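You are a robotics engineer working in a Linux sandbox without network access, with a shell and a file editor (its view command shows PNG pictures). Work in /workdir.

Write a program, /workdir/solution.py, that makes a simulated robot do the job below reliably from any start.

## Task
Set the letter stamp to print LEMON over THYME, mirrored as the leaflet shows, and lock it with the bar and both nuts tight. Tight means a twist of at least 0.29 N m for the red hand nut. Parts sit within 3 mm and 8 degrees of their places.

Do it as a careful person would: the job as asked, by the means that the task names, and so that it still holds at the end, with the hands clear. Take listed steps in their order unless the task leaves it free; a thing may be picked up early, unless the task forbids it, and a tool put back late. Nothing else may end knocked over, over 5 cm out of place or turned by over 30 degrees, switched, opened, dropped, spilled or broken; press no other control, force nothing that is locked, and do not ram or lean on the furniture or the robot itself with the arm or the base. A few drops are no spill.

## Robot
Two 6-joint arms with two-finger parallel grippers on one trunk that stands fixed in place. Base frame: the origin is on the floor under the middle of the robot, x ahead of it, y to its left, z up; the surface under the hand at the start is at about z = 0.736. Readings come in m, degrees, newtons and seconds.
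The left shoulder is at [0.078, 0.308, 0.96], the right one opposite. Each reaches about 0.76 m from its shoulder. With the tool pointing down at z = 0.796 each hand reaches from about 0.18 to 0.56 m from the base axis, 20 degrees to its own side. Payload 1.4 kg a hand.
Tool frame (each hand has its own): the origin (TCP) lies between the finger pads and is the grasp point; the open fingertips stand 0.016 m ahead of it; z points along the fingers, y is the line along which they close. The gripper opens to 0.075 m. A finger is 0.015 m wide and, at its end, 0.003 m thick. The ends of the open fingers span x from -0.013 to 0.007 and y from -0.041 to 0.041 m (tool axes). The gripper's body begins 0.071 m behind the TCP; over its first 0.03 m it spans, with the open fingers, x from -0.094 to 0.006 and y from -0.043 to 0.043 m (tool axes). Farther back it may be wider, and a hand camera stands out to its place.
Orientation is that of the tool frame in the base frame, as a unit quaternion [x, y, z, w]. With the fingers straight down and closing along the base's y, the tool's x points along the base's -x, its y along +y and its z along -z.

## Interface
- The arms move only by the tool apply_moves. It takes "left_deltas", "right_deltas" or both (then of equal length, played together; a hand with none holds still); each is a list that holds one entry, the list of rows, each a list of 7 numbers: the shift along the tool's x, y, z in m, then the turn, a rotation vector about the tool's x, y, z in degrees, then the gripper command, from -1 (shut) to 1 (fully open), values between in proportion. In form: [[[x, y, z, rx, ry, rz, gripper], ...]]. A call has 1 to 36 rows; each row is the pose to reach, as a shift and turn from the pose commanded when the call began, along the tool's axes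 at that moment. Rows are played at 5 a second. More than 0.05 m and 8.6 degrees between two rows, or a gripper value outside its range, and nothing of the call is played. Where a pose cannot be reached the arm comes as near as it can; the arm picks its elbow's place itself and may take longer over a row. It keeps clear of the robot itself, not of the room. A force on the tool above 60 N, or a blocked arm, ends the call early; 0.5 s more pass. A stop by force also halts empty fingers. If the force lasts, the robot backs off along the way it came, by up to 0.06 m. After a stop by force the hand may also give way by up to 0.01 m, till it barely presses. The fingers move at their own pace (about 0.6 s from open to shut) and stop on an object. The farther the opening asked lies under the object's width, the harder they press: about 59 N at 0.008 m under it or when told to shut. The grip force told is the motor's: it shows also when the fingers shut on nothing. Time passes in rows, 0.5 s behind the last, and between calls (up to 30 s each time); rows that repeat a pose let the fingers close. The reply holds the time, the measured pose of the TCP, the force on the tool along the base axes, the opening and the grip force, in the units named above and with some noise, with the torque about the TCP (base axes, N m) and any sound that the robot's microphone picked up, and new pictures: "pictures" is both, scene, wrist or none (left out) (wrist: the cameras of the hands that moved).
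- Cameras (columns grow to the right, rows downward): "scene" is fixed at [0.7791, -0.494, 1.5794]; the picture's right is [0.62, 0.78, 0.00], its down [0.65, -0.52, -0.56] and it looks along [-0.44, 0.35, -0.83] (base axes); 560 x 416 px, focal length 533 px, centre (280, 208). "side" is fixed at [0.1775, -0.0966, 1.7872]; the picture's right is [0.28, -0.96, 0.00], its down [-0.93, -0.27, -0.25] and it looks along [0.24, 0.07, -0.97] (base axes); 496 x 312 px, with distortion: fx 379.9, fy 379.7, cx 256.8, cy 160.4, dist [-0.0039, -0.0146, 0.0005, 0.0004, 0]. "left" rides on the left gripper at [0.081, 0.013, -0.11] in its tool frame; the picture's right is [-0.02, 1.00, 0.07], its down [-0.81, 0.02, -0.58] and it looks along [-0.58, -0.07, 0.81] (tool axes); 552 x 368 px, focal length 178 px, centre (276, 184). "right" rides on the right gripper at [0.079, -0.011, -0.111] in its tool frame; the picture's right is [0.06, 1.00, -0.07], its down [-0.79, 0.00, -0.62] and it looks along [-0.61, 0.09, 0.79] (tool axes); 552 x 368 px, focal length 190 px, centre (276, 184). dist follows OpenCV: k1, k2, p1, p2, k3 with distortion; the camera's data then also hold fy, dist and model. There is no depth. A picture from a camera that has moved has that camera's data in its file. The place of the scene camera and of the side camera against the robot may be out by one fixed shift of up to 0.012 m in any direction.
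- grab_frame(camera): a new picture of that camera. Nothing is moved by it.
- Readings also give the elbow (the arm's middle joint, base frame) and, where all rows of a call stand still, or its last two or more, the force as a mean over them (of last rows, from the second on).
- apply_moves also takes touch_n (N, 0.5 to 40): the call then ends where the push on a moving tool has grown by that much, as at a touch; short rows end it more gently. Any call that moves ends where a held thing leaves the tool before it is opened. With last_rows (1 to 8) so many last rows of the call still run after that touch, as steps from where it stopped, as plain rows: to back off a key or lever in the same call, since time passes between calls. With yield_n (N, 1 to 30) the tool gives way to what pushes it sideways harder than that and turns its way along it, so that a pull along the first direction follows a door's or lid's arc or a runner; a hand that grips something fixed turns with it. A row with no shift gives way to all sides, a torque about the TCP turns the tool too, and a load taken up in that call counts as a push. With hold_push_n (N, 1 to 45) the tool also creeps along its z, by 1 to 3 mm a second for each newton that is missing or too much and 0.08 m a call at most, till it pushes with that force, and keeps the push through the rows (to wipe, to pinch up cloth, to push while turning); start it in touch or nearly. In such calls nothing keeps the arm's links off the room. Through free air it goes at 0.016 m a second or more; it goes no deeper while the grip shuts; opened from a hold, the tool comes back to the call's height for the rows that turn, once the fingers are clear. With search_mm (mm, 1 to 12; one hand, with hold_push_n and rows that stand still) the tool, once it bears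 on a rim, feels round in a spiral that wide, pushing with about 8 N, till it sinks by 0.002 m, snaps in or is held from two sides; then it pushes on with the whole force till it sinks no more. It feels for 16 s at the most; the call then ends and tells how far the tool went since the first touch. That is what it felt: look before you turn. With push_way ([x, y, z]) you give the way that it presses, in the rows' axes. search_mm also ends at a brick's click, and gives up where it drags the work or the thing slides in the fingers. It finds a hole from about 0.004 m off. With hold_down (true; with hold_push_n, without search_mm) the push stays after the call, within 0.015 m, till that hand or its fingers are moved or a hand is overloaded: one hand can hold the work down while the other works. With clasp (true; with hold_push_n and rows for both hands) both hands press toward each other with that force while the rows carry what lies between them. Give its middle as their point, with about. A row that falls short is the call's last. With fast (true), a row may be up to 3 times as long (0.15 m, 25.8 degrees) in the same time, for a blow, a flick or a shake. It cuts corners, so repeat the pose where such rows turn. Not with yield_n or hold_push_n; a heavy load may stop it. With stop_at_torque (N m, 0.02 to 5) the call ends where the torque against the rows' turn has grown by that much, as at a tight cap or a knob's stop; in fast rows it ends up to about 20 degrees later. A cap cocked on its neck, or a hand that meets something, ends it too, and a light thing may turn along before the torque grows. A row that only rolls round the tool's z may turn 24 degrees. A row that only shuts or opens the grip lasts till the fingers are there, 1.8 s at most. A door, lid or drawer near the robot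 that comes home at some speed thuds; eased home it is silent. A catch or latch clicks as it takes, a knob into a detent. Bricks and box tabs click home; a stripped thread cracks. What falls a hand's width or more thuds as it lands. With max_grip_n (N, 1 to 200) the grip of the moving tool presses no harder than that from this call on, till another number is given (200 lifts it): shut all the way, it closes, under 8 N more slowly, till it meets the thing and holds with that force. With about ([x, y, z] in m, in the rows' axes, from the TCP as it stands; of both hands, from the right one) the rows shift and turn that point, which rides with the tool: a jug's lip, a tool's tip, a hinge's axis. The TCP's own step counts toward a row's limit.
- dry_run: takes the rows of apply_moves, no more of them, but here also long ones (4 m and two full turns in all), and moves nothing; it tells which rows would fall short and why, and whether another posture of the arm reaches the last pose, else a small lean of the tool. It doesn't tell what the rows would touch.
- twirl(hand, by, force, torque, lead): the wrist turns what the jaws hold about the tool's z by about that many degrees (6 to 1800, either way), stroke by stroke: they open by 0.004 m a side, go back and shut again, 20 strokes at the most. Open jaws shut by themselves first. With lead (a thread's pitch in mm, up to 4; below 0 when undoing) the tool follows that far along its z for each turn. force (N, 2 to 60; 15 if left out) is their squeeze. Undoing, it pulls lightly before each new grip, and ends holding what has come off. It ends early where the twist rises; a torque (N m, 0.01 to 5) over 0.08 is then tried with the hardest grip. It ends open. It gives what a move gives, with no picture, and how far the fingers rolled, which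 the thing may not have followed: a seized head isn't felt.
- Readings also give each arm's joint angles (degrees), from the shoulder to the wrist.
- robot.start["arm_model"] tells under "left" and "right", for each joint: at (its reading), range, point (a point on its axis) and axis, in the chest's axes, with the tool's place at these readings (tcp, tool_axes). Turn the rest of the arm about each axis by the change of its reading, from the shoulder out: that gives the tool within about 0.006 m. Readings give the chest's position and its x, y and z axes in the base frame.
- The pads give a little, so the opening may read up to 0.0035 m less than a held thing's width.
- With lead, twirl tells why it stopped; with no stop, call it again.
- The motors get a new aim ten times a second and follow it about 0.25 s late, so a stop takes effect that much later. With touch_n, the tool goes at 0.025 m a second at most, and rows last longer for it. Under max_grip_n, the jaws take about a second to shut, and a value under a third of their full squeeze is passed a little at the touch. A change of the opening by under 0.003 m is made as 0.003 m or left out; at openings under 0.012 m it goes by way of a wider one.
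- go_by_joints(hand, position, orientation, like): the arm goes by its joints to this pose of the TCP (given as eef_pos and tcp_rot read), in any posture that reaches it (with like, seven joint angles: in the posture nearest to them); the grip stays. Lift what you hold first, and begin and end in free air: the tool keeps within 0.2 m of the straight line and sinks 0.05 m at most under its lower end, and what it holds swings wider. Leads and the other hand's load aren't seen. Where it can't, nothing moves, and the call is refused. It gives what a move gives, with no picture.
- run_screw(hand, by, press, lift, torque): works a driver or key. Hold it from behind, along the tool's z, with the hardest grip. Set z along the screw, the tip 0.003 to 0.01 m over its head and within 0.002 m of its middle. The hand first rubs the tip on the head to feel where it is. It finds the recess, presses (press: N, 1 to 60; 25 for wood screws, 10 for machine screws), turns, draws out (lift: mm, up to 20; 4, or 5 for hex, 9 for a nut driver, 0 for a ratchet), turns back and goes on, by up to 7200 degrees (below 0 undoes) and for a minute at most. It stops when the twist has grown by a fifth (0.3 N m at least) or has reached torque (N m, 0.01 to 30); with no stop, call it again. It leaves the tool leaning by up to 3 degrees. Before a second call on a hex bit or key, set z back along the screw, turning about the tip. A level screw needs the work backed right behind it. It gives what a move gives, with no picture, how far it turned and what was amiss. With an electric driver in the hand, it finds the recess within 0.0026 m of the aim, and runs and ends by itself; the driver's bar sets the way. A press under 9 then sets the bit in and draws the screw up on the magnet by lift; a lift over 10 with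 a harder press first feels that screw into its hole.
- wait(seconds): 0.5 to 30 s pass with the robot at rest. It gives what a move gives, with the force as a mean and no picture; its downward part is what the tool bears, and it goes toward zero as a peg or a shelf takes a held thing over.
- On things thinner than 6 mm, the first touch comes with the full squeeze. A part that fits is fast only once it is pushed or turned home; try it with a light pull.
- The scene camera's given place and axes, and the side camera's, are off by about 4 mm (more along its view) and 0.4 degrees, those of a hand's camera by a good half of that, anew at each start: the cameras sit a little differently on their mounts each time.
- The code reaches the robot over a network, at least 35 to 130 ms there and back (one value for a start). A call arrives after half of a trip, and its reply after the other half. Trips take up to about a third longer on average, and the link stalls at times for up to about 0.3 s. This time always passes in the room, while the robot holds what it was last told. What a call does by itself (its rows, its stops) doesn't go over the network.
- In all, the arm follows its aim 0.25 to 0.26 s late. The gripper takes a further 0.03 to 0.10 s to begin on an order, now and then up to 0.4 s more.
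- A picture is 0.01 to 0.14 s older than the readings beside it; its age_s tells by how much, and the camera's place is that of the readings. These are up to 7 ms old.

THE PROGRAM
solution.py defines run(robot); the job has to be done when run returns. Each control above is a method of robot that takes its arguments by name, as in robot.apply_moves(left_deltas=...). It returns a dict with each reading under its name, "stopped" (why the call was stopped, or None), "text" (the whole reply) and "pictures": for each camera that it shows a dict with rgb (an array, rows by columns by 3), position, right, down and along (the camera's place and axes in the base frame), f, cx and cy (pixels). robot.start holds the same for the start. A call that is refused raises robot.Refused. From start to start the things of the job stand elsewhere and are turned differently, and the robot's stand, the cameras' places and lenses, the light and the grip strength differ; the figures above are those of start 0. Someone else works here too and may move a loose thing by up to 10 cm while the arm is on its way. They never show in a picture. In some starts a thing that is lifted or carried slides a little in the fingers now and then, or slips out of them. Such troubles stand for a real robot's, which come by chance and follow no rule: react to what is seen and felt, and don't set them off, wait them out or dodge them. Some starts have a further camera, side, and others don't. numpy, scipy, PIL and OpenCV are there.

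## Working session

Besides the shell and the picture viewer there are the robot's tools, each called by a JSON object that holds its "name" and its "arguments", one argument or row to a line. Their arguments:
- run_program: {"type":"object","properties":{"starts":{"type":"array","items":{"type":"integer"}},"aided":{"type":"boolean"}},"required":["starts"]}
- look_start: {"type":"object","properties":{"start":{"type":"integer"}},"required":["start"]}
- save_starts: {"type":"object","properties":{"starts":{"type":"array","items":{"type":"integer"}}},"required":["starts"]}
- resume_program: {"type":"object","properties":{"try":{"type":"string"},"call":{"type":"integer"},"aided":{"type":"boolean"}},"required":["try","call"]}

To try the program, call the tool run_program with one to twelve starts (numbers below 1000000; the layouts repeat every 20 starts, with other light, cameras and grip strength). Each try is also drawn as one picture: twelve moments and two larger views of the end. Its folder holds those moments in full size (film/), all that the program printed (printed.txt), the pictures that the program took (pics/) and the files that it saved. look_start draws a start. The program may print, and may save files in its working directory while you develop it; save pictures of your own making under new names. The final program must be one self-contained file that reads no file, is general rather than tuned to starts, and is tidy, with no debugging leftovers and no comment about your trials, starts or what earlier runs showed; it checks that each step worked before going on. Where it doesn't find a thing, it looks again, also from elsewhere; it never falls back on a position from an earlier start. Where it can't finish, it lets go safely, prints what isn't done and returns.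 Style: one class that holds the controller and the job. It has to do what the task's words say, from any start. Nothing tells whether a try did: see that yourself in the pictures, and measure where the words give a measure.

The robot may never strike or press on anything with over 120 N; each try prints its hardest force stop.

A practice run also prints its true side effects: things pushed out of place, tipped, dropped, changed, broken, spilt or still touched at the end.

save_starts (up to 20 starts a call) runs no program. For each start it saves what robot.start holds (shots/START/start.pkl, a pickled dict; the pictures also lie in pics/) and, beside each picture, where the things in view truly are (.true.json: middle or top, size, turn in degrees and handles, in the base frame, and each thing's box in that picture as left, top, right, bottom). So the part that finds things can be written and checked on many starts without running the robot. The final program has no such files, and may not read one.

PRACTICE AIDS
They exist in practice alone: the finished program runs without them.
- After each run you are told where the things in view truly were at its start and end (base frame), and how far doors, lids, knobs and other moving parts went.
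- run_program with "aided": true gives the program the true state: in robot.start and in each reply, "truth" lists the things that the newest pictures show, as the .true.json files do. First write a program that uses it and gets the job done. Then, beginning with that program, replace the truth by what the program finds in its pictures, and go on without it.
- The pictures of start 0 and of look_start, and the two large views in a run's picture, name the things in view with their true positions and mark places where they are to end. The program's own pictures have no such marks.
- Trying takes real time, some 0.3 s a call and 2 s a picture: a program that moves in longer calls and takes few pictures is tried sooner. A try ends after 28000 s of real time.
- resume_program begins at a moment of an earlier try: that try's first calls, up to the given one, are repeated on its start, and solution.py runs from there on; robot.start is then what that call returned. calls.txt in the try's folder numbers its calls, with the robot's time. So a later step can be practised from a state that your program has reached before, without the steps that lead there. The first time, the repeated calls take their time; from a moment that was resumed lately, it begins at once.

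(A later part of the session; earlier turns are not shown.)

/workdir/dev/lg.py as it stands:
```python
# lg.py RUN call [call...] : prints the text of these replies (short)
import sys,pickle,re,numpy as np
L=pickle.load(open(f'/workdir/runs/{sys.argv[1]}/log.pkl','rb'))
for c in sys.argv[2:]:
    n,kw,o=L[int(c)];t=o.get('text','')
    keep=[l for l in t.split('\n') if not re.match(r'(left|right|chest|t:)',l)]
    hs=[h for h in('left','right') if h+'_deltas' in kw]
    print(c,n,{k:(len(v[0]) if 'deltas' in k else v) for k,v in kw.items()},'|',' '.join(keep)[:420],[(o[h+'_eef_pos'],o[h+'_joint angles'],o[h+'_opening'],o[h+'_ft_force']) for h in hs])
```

```bash
cd /workdir; ls; wc -l src/*; cat src/p8_do.py
```

```text
__pycache__
dev
pics
runs
shots
solution.py
src
start0
   108 src/p1_geom.py
   127 src/p2_shapes.py
   404 src/p3_vision.py
   228 src/p4_plan.py
   242 src/p5_job.py
   350 src/p6_look.py
   246 src/p7_plan.py
   566 src/p8_do.py
  2271 total

    # ------------------------------------------------------------ picking up and putting down

    def contact_height(self, hand, aimed):
        """How far above its aim lies what the tool presses on; the readings miss a fifth of the arm's give."""
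        return 1.25 * (self.tool(hand) - aimed)[2, 3]

    def touch_down(self, hand, pose, depths=(0.005, 0.009, 0.013)):
        """Lowers the tool past the pose at which it should touch; gives how far above that pose it did."""
        for depth in depths:
            self.glide(hand, shift(z=-depth) @ pose, speed=0.025)
            pressed = self.contact_height(hand, shift(z=-depth) @ pose)
            note("  touch", (pressed - depth) * 1000, "pressed", pressed * 1000, self.reply[hand + "_ft_force"])
            if pressed * max(self.reply[hand + "_ft_force"][2] / 10, 1) > 0.003:
                break
        return pressed - depth

    def check_load(self, view):
        """Finds in a picture how the load sits between the fingers."""
        load = self.arms[view.hand].load
        in_tool = altered(view, pose=self.mount(view.hand))
        spread = [0.1, 1, 0.1, 0.1, 0.1, 0.3] if load.name == "bar" else [3, 0.5, 0.3, 0.1, 0.1, 0.1]
        matches = [match_part(in_tool, load.name, self.scale, shift(slide) @ load.held, spread, (2, 1))
                   for slide in ((0,) if load.name == "bar" else (0, -0.004, 0.004))]
        match = max(matches, key=lambda match: match.score + match.strokes - 40 * abs(match.pose - load.held)[0, 3])
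        note("  load", match.score, to_vector(shift(z=-PAD) @ match.pose @ inv(load.held) @ shift(z=PAD)) / VECTOR_UNIT, match.strokes, match.outline)
        snap(match, "load")  #dev
        if match.score > (0.75 if load.name == "nut" else 0.3):
            load.held = match.pose

    def close_in(self, hand, thing, grip, height, least):
        """Takes a look at a thing and moves to that height over its grip; gives the camera's pose."""
        view = self.look(hand)
        if thing is self.stamp:
            self.require_stamp(view)
        elif self.confirm(view, thing) < least:
            thing.checked = False
            raise InterruptedError("a part was not in its place")
        miss = self.settle(hand, shift(z=height) @ thing.pose @ grip, 0.0015 + height / 5)
        if miss > 0.008 + height / 5 or self.reply[hand + "_ft_force"][2] > 20:
            raise InterruptedError("the hand was hindered")
        return view.pose

    def pick(self, thing, plan):
        """Closes in on a thing by sight, feels for the surface under it if there is room, and lifts it."""
        hand, arm, grip = plan.hand, self.arms[plan.hand], turn(2, plan.slack) @ plan.grip
        opening = self.opening_for(thing, plan.width)
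        surface = lowest(thing.pose, self.corners_of(thing.name)) + (thing is self.stamp) * PLATE * self.scale * MM
        low = lowest(thing.pose @ grip, finger_corners(1, 0)) - surface
        feel = low < 0.008 or self.feeling_effort(hand, thing.pose @ grip[None], thing, opening) < 12
        arm.failures.append(thing.pose @ grip)
        arm.opening = OPEN
        self.move_over(hand, thing.pose @ grip)
        arm.opening = opening if feel else plan.width + FINGER_ROOM
        self.close_in(hand, thing, grip, 0.025, 0.3)
        eye = self.close_in(hand, thing, grip, max(0.007 - low, 0), 0.12)
        if feel:
            self.glide(hand, shift(z=0.007 - low) @ thing.pose @ grip)
            thing.pose = along_ray(thing.pose, eye, self.touch_down(hand, shift(z=-low) @ thing.pose @ grip))
            self.glide(hand, shift(z=max(0.003 - low, 0)) @ thing.pose @ grip)
            if thing is not self.stamp:
                self.close_in(hand, thing, grip, max(0.001 - low, 0), 0)
        tool = self.tool(hand)
        self.set_fingers(hand, SHUT)
        thing.held, thing.width = inv(tool) @ thing.pose @ turn(2, plan.slack), plan.width
        thing.held[1, 3] = inv(plan.grip)[1, 3]
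        note("  grip", self.reply[hand + "_opening"] * 1000, plan.width * 1000, self.reply[hand + "_grasp_force"], (thing.held - inv(plan.grip))[:3, 3] * 1000)
        if not -0.004 < self.reply[hand + "_opening"] - plan.width < 0.0025:
            self.set_fingers(hand, plan.width + FINGER_ROOM)
            thing.checked = False
            raise InterruptedError("the grip missed")
        arm.load, thing.trust = thing, 1.0
        arm.failures.pop()
        if thing is not self.stamp:
            self.rise(hand)
            self.check_load(self.look(hand))

    def rake_in(self, thing, plan):
        """Draws a part that can't be gripped where it lies nearer to an arm."""
        self.arms[plan.hand].opening = SHUT
        self.arms[plan.hand].failures.append(thing.pose @ plan.grip)
        self.move_over(plan.hand, thing.pose @ plan.grip)
        for height, least in ((0.025, 0.3), (0.01, 0)):
            self.close_in(plan.hand, thing, plan.grip, height, least)
        pose = thing.pose @ plan.grip
        pose = shift(z=self.touch_down(plan.hand, pose) - 0.005) @ pose
        self.glide(plan.hand, shift(*plan.way) @ pose, speed=0.03)
        self.rise(plan.hand)
        thing.pose, thing.checked = shift(*plan.way) @ thing.pose, False

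    def release(self, hand, room=FINGER_ROOM):
        """Lets go and lifts the fingers straight off; what the freed hand has sprung aside is made up for."""
        arm, tool = self.arms[hand], self.tool(hand)
        load, arm.load = arm.load, None
        load.pose = tool @ load.held
        self.set_fingers(hand, load.width + room)
        x, y, z = (tool - self.tool(hand))[:3, 3]
        self.glide(hand, *shift(0.6 * x, 0.6 * y, np.array([0.003, 0.022]) - z) @ tool, speed=0.08)
        note("  lifted", x * 1000, y * 1000, (tool - self.tool(hand))[:2, 3] * 1000)
        self.rise(hand)
        self.set_fingers(hand, OPEN)

    def set_down(self, hand, spot):
        load = self.arms[hand].load
        self.move_over(hand, spot @ inv(load.held))
        view = self.look(hand)
        self.check_load(view)
        self.check_spot(view, load, spot)
        self.settle(hand, shift(z=0.007) @ spot @ inv(load.held), 0.003)
        height = self.touch_down(hand, spot @ inv(load.held))
        self.glide(hand, shift(z=height - 0.001) @ spot @ inv(load.held))
        self.release(hand)
        load.pose[2, 3] = spot[2, 3]
        load.checked = self.confirm(self.look(hand), load) > 0.3 and load.name != "?"

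    def put_aside(self, hand):
        """Puts the load down in the best free place."""
        load = self.arms[hand].load
        if not self.stamp.checked:
            self.search_stamp([hand])
        spots, costs = self.resting_places(load)
        spots, costs = spots.reshape(-1, 4, 4), (costs + self.effort(hand, spots @ inv(load.held))).ravel()
        costs += self.crowding(spots @ inv(load.held), load.width + FINGER_ROOM, load)
        if not np.isfinite(costs).any():
            raise RuntimeError(f"there is no room to put the {load.name} down")
        self.set_down(hand, spots[costs.argmin()])

    def require_stamp(self, view):
        """Makes sure that the stamp is still about where it was, and finds how the load sits."""
        before = self.stamp.pose
        if self.arms[view.hand].load:
            self.check_load(view)
        seen = self.locate_stamp(view)
        if not seen and not self.search_stamp([view.hand]):
            raise RuntimeError("the stamp is not in view")
        if not seen or norm((self.stamp.pose - before)[:3, 3]) > 0.02:
            raise InterruptedError("the stamp was not in its place")

    def arrange_stamp(self):
        """True if the stamp is within good reach; else clears a part out of its way or moves it."""
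        pending = self.pending()
        urgent = pending[:1] if pending[0] in TYPE_SEATS else pending
        handy = all(self.seat_effort(seat, self.stamp.pose[None]).min() < 2.5 for seat in urgent)
        if self.fitted and handy and not self.overhangs():
            return True
        plan = self.choose_berth()
        if plan.hand is None:
            return True
        obstacles = sorted(self.in_the_way(self.stamp_path(plan.spot)), key=lambda thing: thing.checked)
        if not obstacles:
            self.move_stamp(plan)
        elif not obstacles[0].checked:
            self.examine(obstacles[0])
        else:
            self.clear_away(obstacles[0])
        return False

    def clear_away(self, thing):
        """Moves a part out of the stamp's way; if that is much harder than reckoned, the berth is chosen anew."""
        seat = next(seat for seat in SEATS if kind_of(seat.name) == kind_of(thing.name))
        plan = self.plan(thing, seat, direct=False)
        if plan.cost > 5 * self.burden_of(thing):
            self.burdens[thing.name] = plan.cost / 3
        else:
            self.pick(thing, plan)
            self.set_down(plan.hand, plan.spot)

    def slide_stamp(self, plan):
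        """Slides the stamp by its type, which is held lightly and right down on the plate so that it can't tip."""
        hand, arm, stamp = plan.hand, self.arms[plan.hand], self.stamp
        arm.opening = plan.width + FINGER_ROOM
        self.move_over(hand, stamp.pose @ plan.grip)
        for height in (0.025, 0.007):
            self.close_in(hand, stamp, plan.grip, height, 0)
        stamp.pose = shift(z=self.touch_down(hand, stamp.pose @ plan.grip)) @ stamp.pose
        stamp.held, stamp.width = inv(self.tool(hand)) @ stamp.pose, plan.width
        arm.load, arm.opening = stamp, plan.width - 0.0025
        path = shift(z=-0.003) @ self.stamp_path(plan.spot)[::2] @ plan.grip
        self.glide(hand, *path, speed=0.04)
        lag = (path[-1] - self.tool(hand))[:2, 3]
        self.glide(hand, shift(*lag.clip(-0.025, 0.025)) @ path[-1], speed=0.04)
        note("  slid", lag * 1000, (path[-1] - self.tool(hand))[:3, 3] * 1000, self.reply[hand + "_opening"] * 1000, plan.width * 1000, self.reply[hand + "_grasp_force"], self.reply[hand + "_ft_force"])

    def move_stamp(self, plan):
        view = self.view_from_above([plan.hand], plan.spot[:3, 3], 0.24, TRAVEL_HEIGHT) or self.look(plan.hand)
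        self.check_spot(view, self.stamp, plan.spot)
        if BAR_SEAT in self.fitted:
            self.slide_stamp(plan)
        else:
            self.pick(self.stamp, plan)
            path = self.stamp_path(plan.spot)[::2] @ inv(self.stamp.held)
            self.glide(plan.hand, *shift(z=0.018) @ path, speed=0.05)
            self.touch_down(plan.hand, path[-1])
        self.release(plan.hand)
        self.require_stamp(self.look(plan.hand))

    # ------------------------------------------------------------ fitting the parts

    def load_offset(self, hand, seat):
        """Shift and turn of the load from its seat."""
        return to_vector(inv(self.seat_pose(seat)) @ self.tool(hand) @ self.arms[hand].load.held)

    def seating(self, hand, seat):
        """The tool's pose in which the load is in its seat."""
        place = self.seat_pose(seat)
        return (upright(hand, place) if seat.name == "nut" else place) @ inv(self.arms[hand].load.held)

    def guide(self, hand, *poses, speed=0.025):
        """Moves the load along straight lines."""
        self.glide(hand, *(pose @ inv(self.arms[hand].load.held) for pose in poses), speed=speed)

    def gauge_load(self, hand, pose):
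        """Rests the load in a pose, to learn how far it is from the camera; False if it finds no rest there."""
        load = self.arms[hand].load
        self.guide(hand, shift(z=0.007) @ pose, speed=0.06)
        height, tool = self.touch_down(hand, pose @ inv(load.held), (0.005, 0.009)), self.tool(hand)
        rests = -0.0065 < height < 0.01
        if rests:
            load.held = inv(tool) @ along_ray(tool @ load.held, tool @ self.mount(hand), -height)
        return rests

    def aim_at(self, hand, seat, loose=()):
        """Renews the stamp's pose from close by, but keeps the height at which the seat was felt."""
        felt = self.seat_pose(seat)[2, 3]
        self.locate_stamp(self.look(hand), loose)
        self.stamp.pose = shift(z=felt - self.seat_pose(seat)[2, 3]) @ self.stamp.pose

    def press_along(self, hand, poses):
        """Moves the load through poses; gives the height at which it ends."""
        path = poses @ inv(self.arms[hand].load.held)
        self.follow(hand, path[1:])
        return poses[-1, 2, 3] + self.contact_height(hand, path[-1])

    def insert_block(self, hand, seat, attempt):
        """Dips one corner of the tilted block into the pocket, slides it into the pocket's corner and rights it there.

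        That pushes the stamp a little toward the corner's side, so the side with more room is taken.
        """
        def poses(side, *steps):
            return self.seat_pose(seat) @ [dipped(self.scale, side, *step) for step in steps]

        def cost(side):
            pushed = self.stamp.pose @ shift(y=0.008 * side)
            room = min(self.footing_of(pushed), self.room_at(self.rim_of(pushed), self.stamp).min(), 0.03)
            inward = side * seat.y < 0
            return (self.effort(hand, poses(side, (0, 0, 0)) @ inv(load.held))[0]
                    + (-1)**attempt * (inward * (1.5 if len(self.fitted) > 4 else 0.2) + ((0.03 - room) / 0.015)**2))

        load = self.arms[hand].load
        side = min((-1, 1), key=cost)
        on_rim = self.seat_pose(seat) @ shift(-0.009, 0.005 * np.sign(seat.y), POCKET_DEPTH * self.scale * MM)
        self.guide(hand, shift(z=0.032) @ on_rim, speed=0.08)
        if not self.gauge_load(hand, on_rim):
            return False
        self.guide(hand, shift(z=0.005) @ on_rim, *poses(side, (0, 4, 5)), speed=0.04)
        self.aim_at(hand, seat)
        path = poses(side, *insertion((3.5, 2, 5, 3.5, 0.5)[attempt]))
        self.settle(hand, path[0] @ inv(load.held), 0.0015)
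        height = self.press_along(hand, path) - self.seat_pose(seat)[2, 3]
        note("  insert", side, height * 1000, self.load_offset(hand, seat) / VECTOR_UNIT, self.reply[hand + "_ft_force"], "attempt", attempt)
        return abs(height) < 0.004

    def stud_top(self, hand, seat):
        """Pose of the top of the stud that a part goes onto first, turned as the part is then."""
        top = self.on_stamp((seat.x or STUD_X, 0, PLATE + STUD))
        return upright(hand, top) if seat.name == "nut" else top

    def hook_on(self, hand, seat, hole=0.0, pitch=0.0):
        """Taps the load on the stud, beside its hole and then in a spiral round it; True once it has sunk on.

        Where a tap ends higher than those before, they had sunk unnoticed, and the spiral begins anew.
        """
        def poised(x, y):
            return self.stud_top(hand, seat) @ turn(1, pitch) @ shift(x - hole, y)

        self.guide(hand, shift(z=0.012) @ poised(0, 0), speed=0.06)
        self.aim_at(hand, seat)
        if not self.gauge_load(hand, poised(0.005 + hole / 16, 0)):
            return False
        level, misses, grip = 0.0, 0, inv(self.arms[hand].load.held)
        for _ in range(20):
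            offset = spiral(0.8 * MM, 20)[misses] - [pitch * 0.1 * MM, 0]
            self.glide(hand, shift(z=0.007) @ self.tool(hand), shift(z=level + 0.007) @ poised(*offset) @ grip)
            self.aim_at(hand, seat)
            self.settle(hand, shift(z=level + 0.005) @ poised(*offset) @ grip, 0.0015)
            rise = self.touch_down(hand, shift(z=level) @ poised(*offset) @ grip, [0.006])
            note("  tap", offset * 1000, rise * 1000, self.load_offset(hand, seat)[:3] * 1000, spy(self, hand, seat))
            if rise < -0.0018:
                self.aim_at(hand, seat)
                miss = (self.tool(hand) @ inv(grip) @ shift(hole) - self.stud_top(hand, seat))[:2, 3]
                note("  miss", miss * 1000)
                return norm(miss) < 0.007
            level, misses = (level + rise, 0) if rise > 0.002 else (level + rise / 2, misses + 1)
        return False

    def feel(self, hand, pose, most=0.0):
        """How far above a pose the shut fingertips touch something that stands `most` above it at the most."""
        self.arms[hand].opening = SHUT
        self.move_over(hand, pose)
        self.settle(hand, shift(z=most + 0.008) @ pose, 0.002)
        return self.touch_down(hand, pose, np.arange(0.005 - most, 0.016, 0.005))

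    def rub_home(self, hand):
        """Feels the plate, then rubs with the fingertips on the bar's far end until it lies flat on the plate."""
        beside = self.on_far_end() @ shift(0.016, [-0.022, 0.022], self.size_of("bar")[2])
        pose = shift(z=self.feel(hand, beside[self.effort(hand, beside).argmin()])) @ self.on_far_end()
        height, angles = self.feel(hand, pose, STUD * MM), np.linspace(0, 4 * np.pi, 21)
        for radius in (0.004, 0.004, 0.006, 0.006, 0.008, 0.008):
            note("  bar end", height * 1000)
            if height < 0.003:
                break
            self.follow(hand, shift(radius * np.cos(angles), radius * np.sin(angles), height - 0.004) @ pose)
            height += self.touch_down(hand, shift(z=height) @ pose, np.arange(0.005, height + 0.012, 0.006))
        return -0.005 < height < 0.003

    def lay_bar(self, hand, seat):
        """Hooks the held end of the bar onto its stud and lowers the bar between the rows."""
        hole = STUD_X * self.scale * MM
        if not self.hook_on(hand, seat, hole, BAR_PITCH):
            return False
        for steps, short in ((SINKING, 0.005), (wobble(LOWERING, [3.5, 0, 0, 0, 0], 14), 0.012)):
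            path = hooked(self.stud_top(hand, seat), hole, *steps.T)
            height = self.press_along(hand, path) - path[-1, 2, 3]
            note("  lower", height * 1000, self.load_offset(hand, seat) / VECTOR_UNIT, self.reply[hand + "_ft_force"], spy(self, hand, seat))
            if height > short:
                raise InterruptedError("the bar did not go down")
        return True

    def on_far_end(self, stamps=None):
        """The tool's pose in which the fingertips rest on the far end of the seated bar."""
        return self.on_stamp((-56, 0, PLATE + SIZE["bar"][2]), stamps) @ DOWN @ shift(z=-TIP)

    def start_nut(self, hand, seat):
        """Sets the nut on its stud and turns it a little under light pressure, so that the thread takes."""
        if not self.hook_on(hand, seat):
            return False
        self.press_along(hand, upright(hand, shift(z=-0.009) @ self.stud_top(hand, seat), 30 * ease(8)))
        note("  started", spy(self, hand, seat))
        return True

    def is_seated(self, hand, seat):
        """Whether the part that has just been let go is in its seat: the bar is felt, the others are looked at."""
        if seat.name == "bar":
            self.aim_at(hand, seat, (seat,))
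            return self.rub_home(hand)
        for roll in (None, 0, 70, -70):
            view = self.look(hand) if roll is None else self.view_from_above(
                [hand], self.seat_pose(seat)[:3, 3], 0.18, TRAVEL_HEIGHT, roll)
            if view and self.locate_stamp(view, (seat,)):
                if shows_part(view, seat.name, self.seat_pose(seat), self.scale):
                    return True
                note("  letter not read", roll)
        return False

    def take_back(self, hand, thing, seat):
        """Grips a part again that is not in its seat as it should be."""
        self.rise(hand)
        self.arms[hand].opening = thing.width + FINGER_ROOM
        self.move_over(hand, self.seat_pose(seat) @ inv(thing.held))
        self.aim_at(hand, seat, (seat,))
        for height in (0.02, 0):
            self.settle(hand, self.seat_pose(seat) @ shift(z=height) @ inv(thing.held), 0.002)
        self.set_fingers(hand, SHUT)
        self.arms[hand].load = thing

    def brace_stamp(self, hand, seat):
        """Stands the shut fingers beside the stamp's far end and leaves them there."""
        view = self.view_from_above([hand], self.middle_of(self.stamp), 0.2, TRAVEL_HEIGHT)
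        self.require_stamp(view or self.look(hand))
        poses, costs = (values[0] for values in self.bracing_effort(hand, seat, self.stamp.pose[None]))
        pose = poses[(costs + self.crowding(poses, SHUT, self.stamp)).argmin()]
        off = shift(*0.012 * np.sign(seat.x) * self.stamp.pose[:2, 1])
        self.arms[hand].opening = SHUT
        self.move_over(hand, off @ pose)
        self.glide(hand, off @ pose, pose)
        self.arms[hand].parked = True

    def gauge_nut(self, hand, poses, place):
        """How far off its place a nut is seen at each roll of the wrist; the arm's errors turn along with the wrist."""
        offsets = []
        for roll in NUT_ROLLS:
            self.glide(hand, poses(roll, 0.022), speed=0.1)
            found = sight(self.look(hand), "nut", place, 0.02, self.scale)
            offsets.append(found[0].pose[:2, 3] - place[:2] if found else (0, 0))
        note("  nut offsets", np.multiply(offsets, 1000))
        return np.transpose(offsets)

    def turn_nut(self, hand, poses, drag):
        """Turns the held nut by half a turn, in small steps from where it resists; gives the twist at the end."""
        roll, twist = -90, 0.0
        while roll < 82 and twist < TIGHT:
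            rolls = np.linspace(roll, 90, 2 + int(90 - roll) // 6)
            resisted = not self.follow(hand, poses(rolls, -0.004), stop_at_torque=0.25)
            roll = max(roll, to_vector(inv(poses(0)) @ self.tool(hand))[5]) if resisted else 90
            twist = 0.0 if resisted else self.reply[hand + "_torque"][2] - drag
            note("  stroke", resisted, roll, twist, self.reply[hand + "_opening"] * 1000, self.reply[hand + "_ft_force"], spy(self, hand, self.pending()[0]))
            while (resisted or 0.15 < twist < TIGHT) and roll < 100:
                resisted, roll = False, roll + 4
                self.follow(hand, poses(np.array([roll - 2, roll]), -0.004))
                twist = self.reply[hand + "_torque"][2] - drag
                note("  step", roll, twist, self.reply[hand + "_ft_force"], self.reply[other_than(hand) + "_ft_force"])
        if twist > 0.1:
            self.glide(hand, poses(roll - 10 * twist), speed=0.02)
        return twist

    def tighten(self, seat):
        """Screws a nut down in half turns until the twist has risen enough, while the other hand braces the stamp."""
        def poses(roll, lift=0.0):
            x, y = (np.interp(roll, NUT_ROLLS, values) for values in offsets)
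            return shift(x, y, height + lift) @ upright(hand, self.seat_pose(seat), roll) @ grip

        hand, grips = HANDS[self.seat_effort(seat, self.stamp.pose[None]).argmin()], grips_of("nut", self.scale)
        grip, (width, _, thickness) = grips.poses[grips.fitting.argmin()], self.size_of("nut")
        height, offsets, drags = 0.0, np.zeros((2, len(NUT_ROLLS))), [0.1]
        if not self.is_seated(hand, seat):
            self.fitted = self.fitted[:-1]
            raise InterruptedError("the nut has come off")
        self.brace_stamp(other_than(hand), seat)
        self.move_over(hand, poses(0))
        self.require_stamp(self.look(hand))
        height = self.feel(hand, poses(0, thickness - lowest(grip, finger_corners(1, 0))), 0.006)
        self.glide(hand, poses(0, 0.022))
        self.set_fingers(hand, width + FINGER_ROOM)
        self.aim_at(hand, seat)
        offsets = self.gauge_nut(hand, poses, self.seat_pose(seat)[:3, 3] + [0, 0, height])
        for _ in range(24):
            self.glide(hand, poses(0, 0.022), poses(-90, 0.022), speed=0.1)
            self.glide(hand, poses(-90))
            self.set_fingers(hand, SHUT)
            if abs(self.reply[hand + "_opening"] - width) > 0.004:
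                raise InterruptedError("the grip missed the nut")
            twist = self.turn_nut(hand, poses, np.median(drags))
            if twist < 0.1:
                drags.append(self.reply[hand + "_torque"][2])
                height -= THREAD / 2 * MM
            self.set_fingers(hand, width + 0.007)
            self.glide(hand, shift(z=0.022) @ self.tool(hand), speed=0.1)
            self.arms[hand].opening = width + FINGER_ROOM
            if twist >= TIGHT:
                self.tight += (seat,)
                self.locate_stamp(self.look(hand))
                note("TIGHT", twist, seated(self, seat))
                return
        raise InterruptedError("the nut did not tighten")

    def put_in(self, hand, seat):
        """Brings the load into its seat, in a few attempts if need be."""
        for attempt in range(5):
            self.move_over(hand, self.seating(hand, seat))
            self.require_stamp(self.look(hand))
            if seat in TYPE_SEATS:
                done = self.insert_block(hand, seat, attempt)
            else:
                done = self.lay_bar(hand, seat) if seat == BAR_SEAT else self.start_nut(hand, seat)
            if done:
                return
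        raise InterruptedError("a part did not go in")

    def fit_part(self, seat):
        """Fits a part, or else brings it to where it can be taken in a better grip."""
        self.berth = self.stamp.pose
        thing = self.find(seat.name)
        reach = self.reach_effort(thing, thing.pose[None])[0]
        if reach > (30 if thing.name in STROKES else 5) and (plan := self.plan_rake(thing)).cost < 2 * reach:
            self.rake_in(thing, plan)
            return
        if np.isinf(reach) or np.isinf((plan := self.plan(thing, seat, direct=thing.name == seat.name)).cost):
            if thing.name == seat.name:
                raise RuntimeError(f"the {seat.name} can't be brought to its seat")
            self.forget(thing)
            return
        self.pick(thing, plan)
        hand = plan.hand
        if plan.spot is not None:
            self.set_down(hand, plan.spot)
            self.relays += 1
            return
        self.arms[hand].failures.append(self.seating(hand, seat))
        self.put_in(hand, seat)
        self.release(hand, 0.011)
        if not self.is_seated(hand, seat):
            self.take_back(hand, thing, seat)
            raise InterruptedError("a part was not in its seat")
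        self.forget(thing)
        self.arms[hand].failures.pop()
        self.fitted, self.relays, self.burdens = self.fitted + (seat,), 0, {}
        note("FITTED", seat, seated(self, seat))

    # ------------------------------------------------------------ the job

    def free(self, hand):
        """Empties and raises a hand."""
        arm, opening = self.arms[hand], self.reply[hand + "_opening"]
        load = arm.load
        if load and opening < 0.4 * load.width:
            arm.load, load.checked, pose = None, False, self.tool(hand) @ load.held
            load.pose = shift(*pose[:2, 3], self.table) @ turn(2, heading(pose[:, 0]))
            note("DROPPED", load.name)
        elif load and load is self.stamp:
            self.touch_down(hand, shift(z=self.table - (self.tool(hand) @ load.held)[2, 3]) @ self.tool(hand))
            self.release(hand)
        elif load:
            self.put_aside(hand)
        elif arm.opening == SHUT and opening > 0.003:
            self.set_fingers(hand, opening + 0.008)
        self.rise(hand)

    def recover(self):
        """Frees both hands; where one is hindered, the other makes way and it goes back to where it came from."""
        for hand in HANDS:
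            try:
                self.free(hand)
            except InterruptedError:
                self.travel(other_than(hand), PARK[other_than(hand)])
                if self.arms[hand].adrift:
                    self.restate_aim(hand, self.arms[hand].last_free)
                raise

    def advance(self):
        """Takes the next step of the job."""
        seat = self.pending()[0]
        if self.ground is None:
            self.look_round()
        if not self.stamp.checked:
            self.search_stamp(HANDS)
        if self.arrange_stamp():
            (self.tighten if seat in self.fitted else self.fit_part)(seat)

    def work(self):
        restore(self)  #dev
        steps = Counter()
        while self.pending():
            steps[self.pending()[0]] += 1
            if steps[self.pending()[0]] > (16 if self.fitted else 30) or self.reply["t"] > PATIENCE:
                raise RuntimeError("there were too many setbacks")
            try:
                self.recover()
                keep(self)  #dev
                self.advance()
            except (InterruptedError, ValueError, self.robot.Refused) as setback:
                note("SETBACK", setback)
                if self.stamp:
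                    self.stamp.checked = False

    def withdraw(self):
        """Lets go of everything and takes both hands clear."""
        for _ in range(3):
            with suppress(InterruptedError, RuntimeError, self.robot.Refused):
                self.recover()
                keep(self)  #dev
                for hand in HANDS:
                    self.arms[hand].opening, self.arms[hand].parked = OPEN, False
                    self.park(hand)
                return

    def run(self):
        try:
            self.work()
        except RuntimeError as reason:
            note("GAVE UP", reason)
            print(f"Not done, as {reason}: " + ", ".join(seat.name for seat in self.pending()))
        self.withdraw()


def run(robot):
    StampSetter(robot).run()
```

```bash
cd /workdir; cat src/p5_job.py; python dev/lg.py 054_start445 508 509 510 511
```

```text
# ---------------------------------------------------------------- the controller and the job

OPEN, SHUT = 0.075, 0.0
FINGER_ROOM = 0.016
ROUGH_TABLE_HEIGHT = 0.736
TRAVEL_HEIGHT = 0.072
GROUND_CELL = 0.004
RELAY_COST = 4.0
TIGHT = 0.42
NUT_ROLLS = (-90, 0, 90)
PATIENCE = 6000
PARK = {hand: shift(0.28, 1.15 * ARM_BASE[hand][1], 0.95) @ DOWN for hand in HANDS}


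class StampSetter:
    """A step that meets a setback raises InterruptedError and is begun again; RuntimeError gives the job up."""

    def __init__(self, robot):
        self.robot, self.reply = robot, robot.start
        self.table, self.scale = ROUGH_TABLE_HEIGHT, 1.0
        self.things, self.fitted, self.tight, self.arms = [], (), (), {}
        self.stamp = self.berth = self.ground = self.middle = None
        self.limits, self.relays, self.burdens = (0.5, -0.4, 0.4), 0, {}
        for hand in HANDS:
            mount = inv(self.read_pose(hand)) @ camera_pose(robot.grab_frame(camera=hand)["pictures"][hand])
            self.arms[hand] = SimpleNamespace(aim=self.read_pose(hand), opening=OPEN, given_mount=mount, parked=False,
                                              errors=USUAL_ERRORS, trim=np.zeros(6), adrift=False,
                                              last_free=self.read_pose(hand), load=None, failures=[])

    # ------------------------------------------------------------ readings

    def read_pose(self, hand):
        pose = shift(*self.reply[hand + "_eef_pos"])
        pose[:3, :3] = Rotation.from_quat(self.reply[hand + "_tcp_rot"]).as_matrix()
        return pose

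    def true_pose(self, hand, joints):
        return forward(hand, joints + joint_error(self.arms[hand].errors, joints))

    def tool(self, hand):
        return self.true_pose(hand, inverse(hand, self.read_pose(hand)))

    def joints_for(self, hand, poses):
        joints, errors = inverse(hand, poses), self.arms[hand].errors
        return joints - joint_error(errors, joints - joint_error(errors, joints))

    def mount(self, hand):
        arm = self.arms[hand]
        return arm.given_mount @ from_vector(arm.errors[10:] * VECTOR_UNIT)

    def size_of(self, name):
        return np.multiply(SIZE[kind_of(name)], self.scale * MM)

    def corners_of(self, name, margin=0.0):
        length, width, height = self.size_of(name)
        outline = rectangle(length + 2 * margin, width + 2 * margin)
        return np.array([(x, y, z) for x, y in outline for z in (-margin, height + margin)])

    def on_stamp(self, place, stamps=None):
        """Pose of a place on the stamp, as it stands or in each of the given poses."""
        return (self.stamp.pose if stamps is None else stamps) @ shift(*np.multiply(place, self.scale * MM))

    def seat_pose(self, seat, stamps=None):
        return self.on_stamp((seat.x, seat.y, seat.z), stamps)

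    def pending(self):
        """The seats that are not done with, in their order."""
        return [seat for seat in SEATS if seat not in (self.tight if seat.name == "nut" else self.fitted)]

    def look(self, hand):
        """A picture from a hand's camera, without the fingers and the gripper's body."""
        tool, opening = self.tool(hand), self.reply[hand + "_opening"]
        view = make_view(self.robot.grab_frame(camera=hand)["pictures"][hand], tool @ self.mount(hand))
        body = list(product((-0.09, 0.014), (-0.048, 0.048), (-0.066, -0.16)))
        for corners in (finger_corners(-1, opening), finger_corners(1, opening), body):
            hide(view, apply(tool, corners))
        view.hand, view.joints = hand, inverse(hand, self.read_pose(hand))
        return view

    # ------------------------------------------------------------ moving

    def play(self, hand, joints, **options):
        """Runs through rows of joint angles; False if one of the stops in `options` ended them early."""
        arm = self.arms[hand]
        poses = nearest_reachable(hand, joints + arm.trim)
        for first in range(0, len(poses), 36):
            part = poses[first:first + 36]
            rows = [[*row, 2 * arm.opening / OPEN - 1] for row in to_vector(inv(arm.aim) @ part).tolist()]
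            self.reply = self.robot.apply_moves(**{hand + "_deltas": [rows]}, fast=not options, **options)
            ended = self.reply["stopped"] or "out of reach" in self.reply["text"]
            arm.aim, arm.parked = part[-1], False
            for halted in HANDS if ended else ():
                self.arms[halted].aim, self.arms[halted].adrift = self.read_pose(halted), True
            if arm.load and self.reply[hand + "_opening"] < 0.4 * arm.load.width:
                raise InterruptedError("the load slipped out")
            if ended and not options:
                raise InterruptedError(self.reply["stopped"] or "out of reach")
            if ended:
                return False
        return True

    def restate_aim(self, hand, aim):
        """After a stop it is only roughly known where the arms aim; this gives one an exact aim again."""
        arm = self.arms[hand]
        with suppress(self.robot.Refused):
            self.reply = self.robot.go_by_joints(
                hand=hand, position=aim[:3, 3].tolist(), like=list(self.reply[hand + "_joint angles"]),
                orientation=Rotation.from_matrix(aim[:3, :3]).as_quat().tolist())
            arm.adrift = self.reply["stopped"]
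            arm.aim = self.read_pose(hand) if arm.adrift else aim
        note("  restated", arm.adrift, to_vector(inv(arm.aim) @ self.read_pose(hand)) / VECTOR_UNIT)

    def set_fingers(self, hand, opening):
        """Opens or shuts the fingers, with the arm's aim eased to where the arm is."""
        arm, joints = self.arms[hand], inverse(hand, self.read_pose(hand))
        if norm((arm.aim - self.read_pose(hand))[:3, 3]) > 0.002 and opening > arm.opening:
            self.play(hand, [joints])
        arm.opening = opening
        self.play(hand, [joints, joints])

    def follow(self, hand, poses, **options):
        """Moves the tool through poses; each joint's aim leads by what its friction and delay hold it back."""
        joints = self.joints_for(hand, np.concatenate([[self.tool(hand)], poses, poses[-1:]]))
        steps = np.diff(joints, axis=0)
        lead = JOINT_FRICTION * np.clip(steps[:-1] / 0.002, -1, 1) + JOINT_DELAY * steps[1:]
        return self.play(hand, joints[1:-1] + lead, **options)

    def glide(self, hand, *goals, speed=0.06):
        """Moves the tool along straight lines; a long way down goes slowly and ends where the tool meets something."""
        guard = {"touch_n": 30} if (self.tool(hand) - goals[-1])[2, 3] > 0.028 else {}
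        lines = []
        for begin, end in zip((self.tool(hand), *goals), goals):
            way = norm(to_vector(inv(begin) @ end) * [1, 1, 1, MM, MM, MM])
            lines.append(between(begin, end, ease(round(2.5 + 5 * way / (0.024 if guard else speed)))[1:]))
        if not self.follow(hand, np.concatenate(lines), **guard):
            raise InterruptedError("the hand met something")

    def settle(self, hand, goal, tolerance=0.001):
        """Brings the tool to a pose in free air, learning how far its joints rest off their aims; gives the miss."""
        arm = self.arms[hand]
        for _ in range(3):
            q0 = inverse(hand, self.read_pose(hand))  #dev
            self.glide(hand, goal)
            short = self.joints_for(hand, goal) - inverse(hand, self.read_pose(hand))
            note("  settle", (goal - self.tool(hand))[:3, 3] * 1000, "dq", self.joints_for(hand, goal) - q0, "res", short, "trim", arm.trim)
            miss = norm((goal - self.tool(hand))[:3, 3])
            if miss < 0.007:
                arm.trim = np.clip(arm.trim + TRIM_GAIN * short.clip(-0.7, 0.7), -3 * TRIM_GAIN, 3 * TRIM_GAIN)
            if miss < tolerance:
                break
        return miss

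    def riding_points(self, hand):
        """Outermost points of a hand and of its load, in the tool's frame."""
        arm = self.arms[hand]
        parts = [HAND_OUTLINE, finger_corners(-1, arm.opening), finger_corners(1, arm.opening)]
        if arm.load:
            parts.append(apply(arm.load.held, self.corners_of(arm.load.name)))
        return np.concatenate(parts)

    def raised(self, hand, pose):
        """The pose above this one from which a hand may travel; where room is short there, it lies a little aside."""
        rise = max(0.0, self.table + TRAVEL_HEIGHT - lowest(pose, self.riding_points(hand)))
        offsets = spiral(0.003, 1000)
        poses = shift(*offsets.T, rise) @ pose
        return poses[(strain(hand, self.joints_for(hand, poses)) + norm(offsets, axis=1) / 0.035).argmin()]

    def rise(self, hand):
        tool = self.tool(hand)
        above = self.raised(hand, tool)
        way = (above - tool)[:3, 3]
        if way[2] > 0.005:
            clear = [shift(z=min(way[2], 0.03)) @ tool] if norm(way[:2]) > 0.004 else []
            self.glide(hand, *clear, above, speed=0.1)

    def travel(self, hand, goal):
        """Goes by the joints to a pose in free air, clear of the trunk and no lower than the straight line."""
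        if goal is not PARK[hand]:
            self.park(other_than(hand))
        self.rise(hand)
        arm = self.arms[hand]
        if arm.adrift:
            self.restate_aim(hand, arm.aim)
        begin, end = inverse(hand, arm.aim), self.joints_for(hand, goal)
        for count in range(2, 80):
            share = ease(count)
            poses = self.true_pose(hand, begin + share[:, None] * (end - begin))
            low = lowest(poses, self.riding_points(hand))
            poses[:, 2, 3] += np.maximum(low[0] + share * (low[-1] - low[0]) - low, 0)
            poses[:, 0, 3] += np.maximum(0.015 - trunk_room(hand, self.joints_for(hand, poses)), 0)
            steps = to_vector(inv(poses[:-1]) @ poses[1:])
            pace = max(norm(steps[:, :3], axis=1).max() / 0.05, norm(steps[:, 3:], axis=1).max() / 21)
            if pace < min(count / 7, 1)**2:
                break
        self.play(hand, self.joints_for(hand, np.concatenate([poses[1:], poses[-1:]])))
        arm.last_free = arm.aim

    def move_over(self, hand, pose):
        self.travel(hand, self.raised(hand, pose))

    def park(self, hand):
        if not self.arms[hand].parked:
            self.travel(hand, PARK[hand])
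            self.arms[hand].parked = True

    def in_bounds(self, hand, poses):
        """Whether the hand keeps off the other hand, the table and whatever stands round the things."""
        x, y, z = np.moveaxis(carry_points(poses, HAND_OUTLINE), -1, 0)
        far, right, left = self.limits
        return ((x < far + 0.3 * (z - self.table)) & (y > right) & (y < left)
                & (y * np.sign(ARM_BASE[hand][1]) > -0.22) & (z > self.table)).all(-1)

    def widen_limits(self, *places):
        for x, y, _ in places:
            far, right, left = self.limits
            self.limits = max(far, x + 0.025), min(right, y - 0.08), max(left, y + 0.08)

    def view_from_above(self, hands, spot, distance, floor, roll=None):
        """A picture of a spot by the best placed hand, with no part of it under `floor`; None if out of reach."""
        tilts, rolls, ahead, aside = grid(range(-20, 61, 10), range(-100, 101, 20), (5, 15, 25), range(-45, 46, 15))
        choices = []
        for hand in hands:
            poses = turn(2, heading(spot - ARM_BASE[hand])) @ turn(1, -tilts) @ turn(2, rolls) @ DOWN
            rays = (poses @ turn(1, -ahead) @ turn(0, aside))[:, :3, 2]
            poses[:, :3, 3] = spot - poses[:, :3, :3] @ self.mount(hand)[:3, 3]
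            away = (self.table + floor - lowest(poses, self.riding_points(hand))) / np.maximum(-rays[:, 2], 1e-3)
            away = np.maximum(away, distance)
            poses[:, :3, 3] -= rays * away[:, None]
            change = rolls - (-inverse(hand, self.arms[hand].aim)[5] if roll is None else roll)
            cost = (5 * away + 5 * (1 + rays[:, 2]) + abs(change) / 120 + (aside / 60)**2 + ((ahead - 15) / 25)**2
                    + 0.2 * strain(hand, self.joints_for(hand, poses)))
            cost[~self.in_bounds(hand, poses)] = np.inf
            choices.append((cost.min(), hand, poses[cost.argmin()]))
        cost, hand, pose = min(choices)
        if np.isinf(cost):
            return None
        self.rise(hand)
        self.arms[hand].opening = SHUT if self.arms[hand].load else OPEN
        self.travel(hand, pose)
        return self.look(hand)
508 apply_moves {'right_deltas': 6, 'fast': True} |  [([0.217, -0.3632, 0.8237], [-4.7, 0.3, 0.0, 145.1, 38.6, 96.9, -43.6], 0.0745, [-0.1, 2.3, 2.2])]
509 grab_frame {'camera': 'right'} | taken []
510 apply_moves {'right_deltas': 9, 'fast': False, 'touch_n': 30} |  [([0.2038, -0.3678, 0.7991], [-6.1, 3.1, 0.0, 150.4, 30.5, 97.4, -45.3], 0.0322, [0.6, 0.6, 2.3])]
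511 apply_moves {'right_deltas': 7, 'fast': True} |  [([0.2147, -0.3661, 0.8229], [-5.2, 0.6, 0.0, 145.4, 38.5, 97.4, -44.5], 0.0322, [-4.6, -1.3, -0.8])]
```

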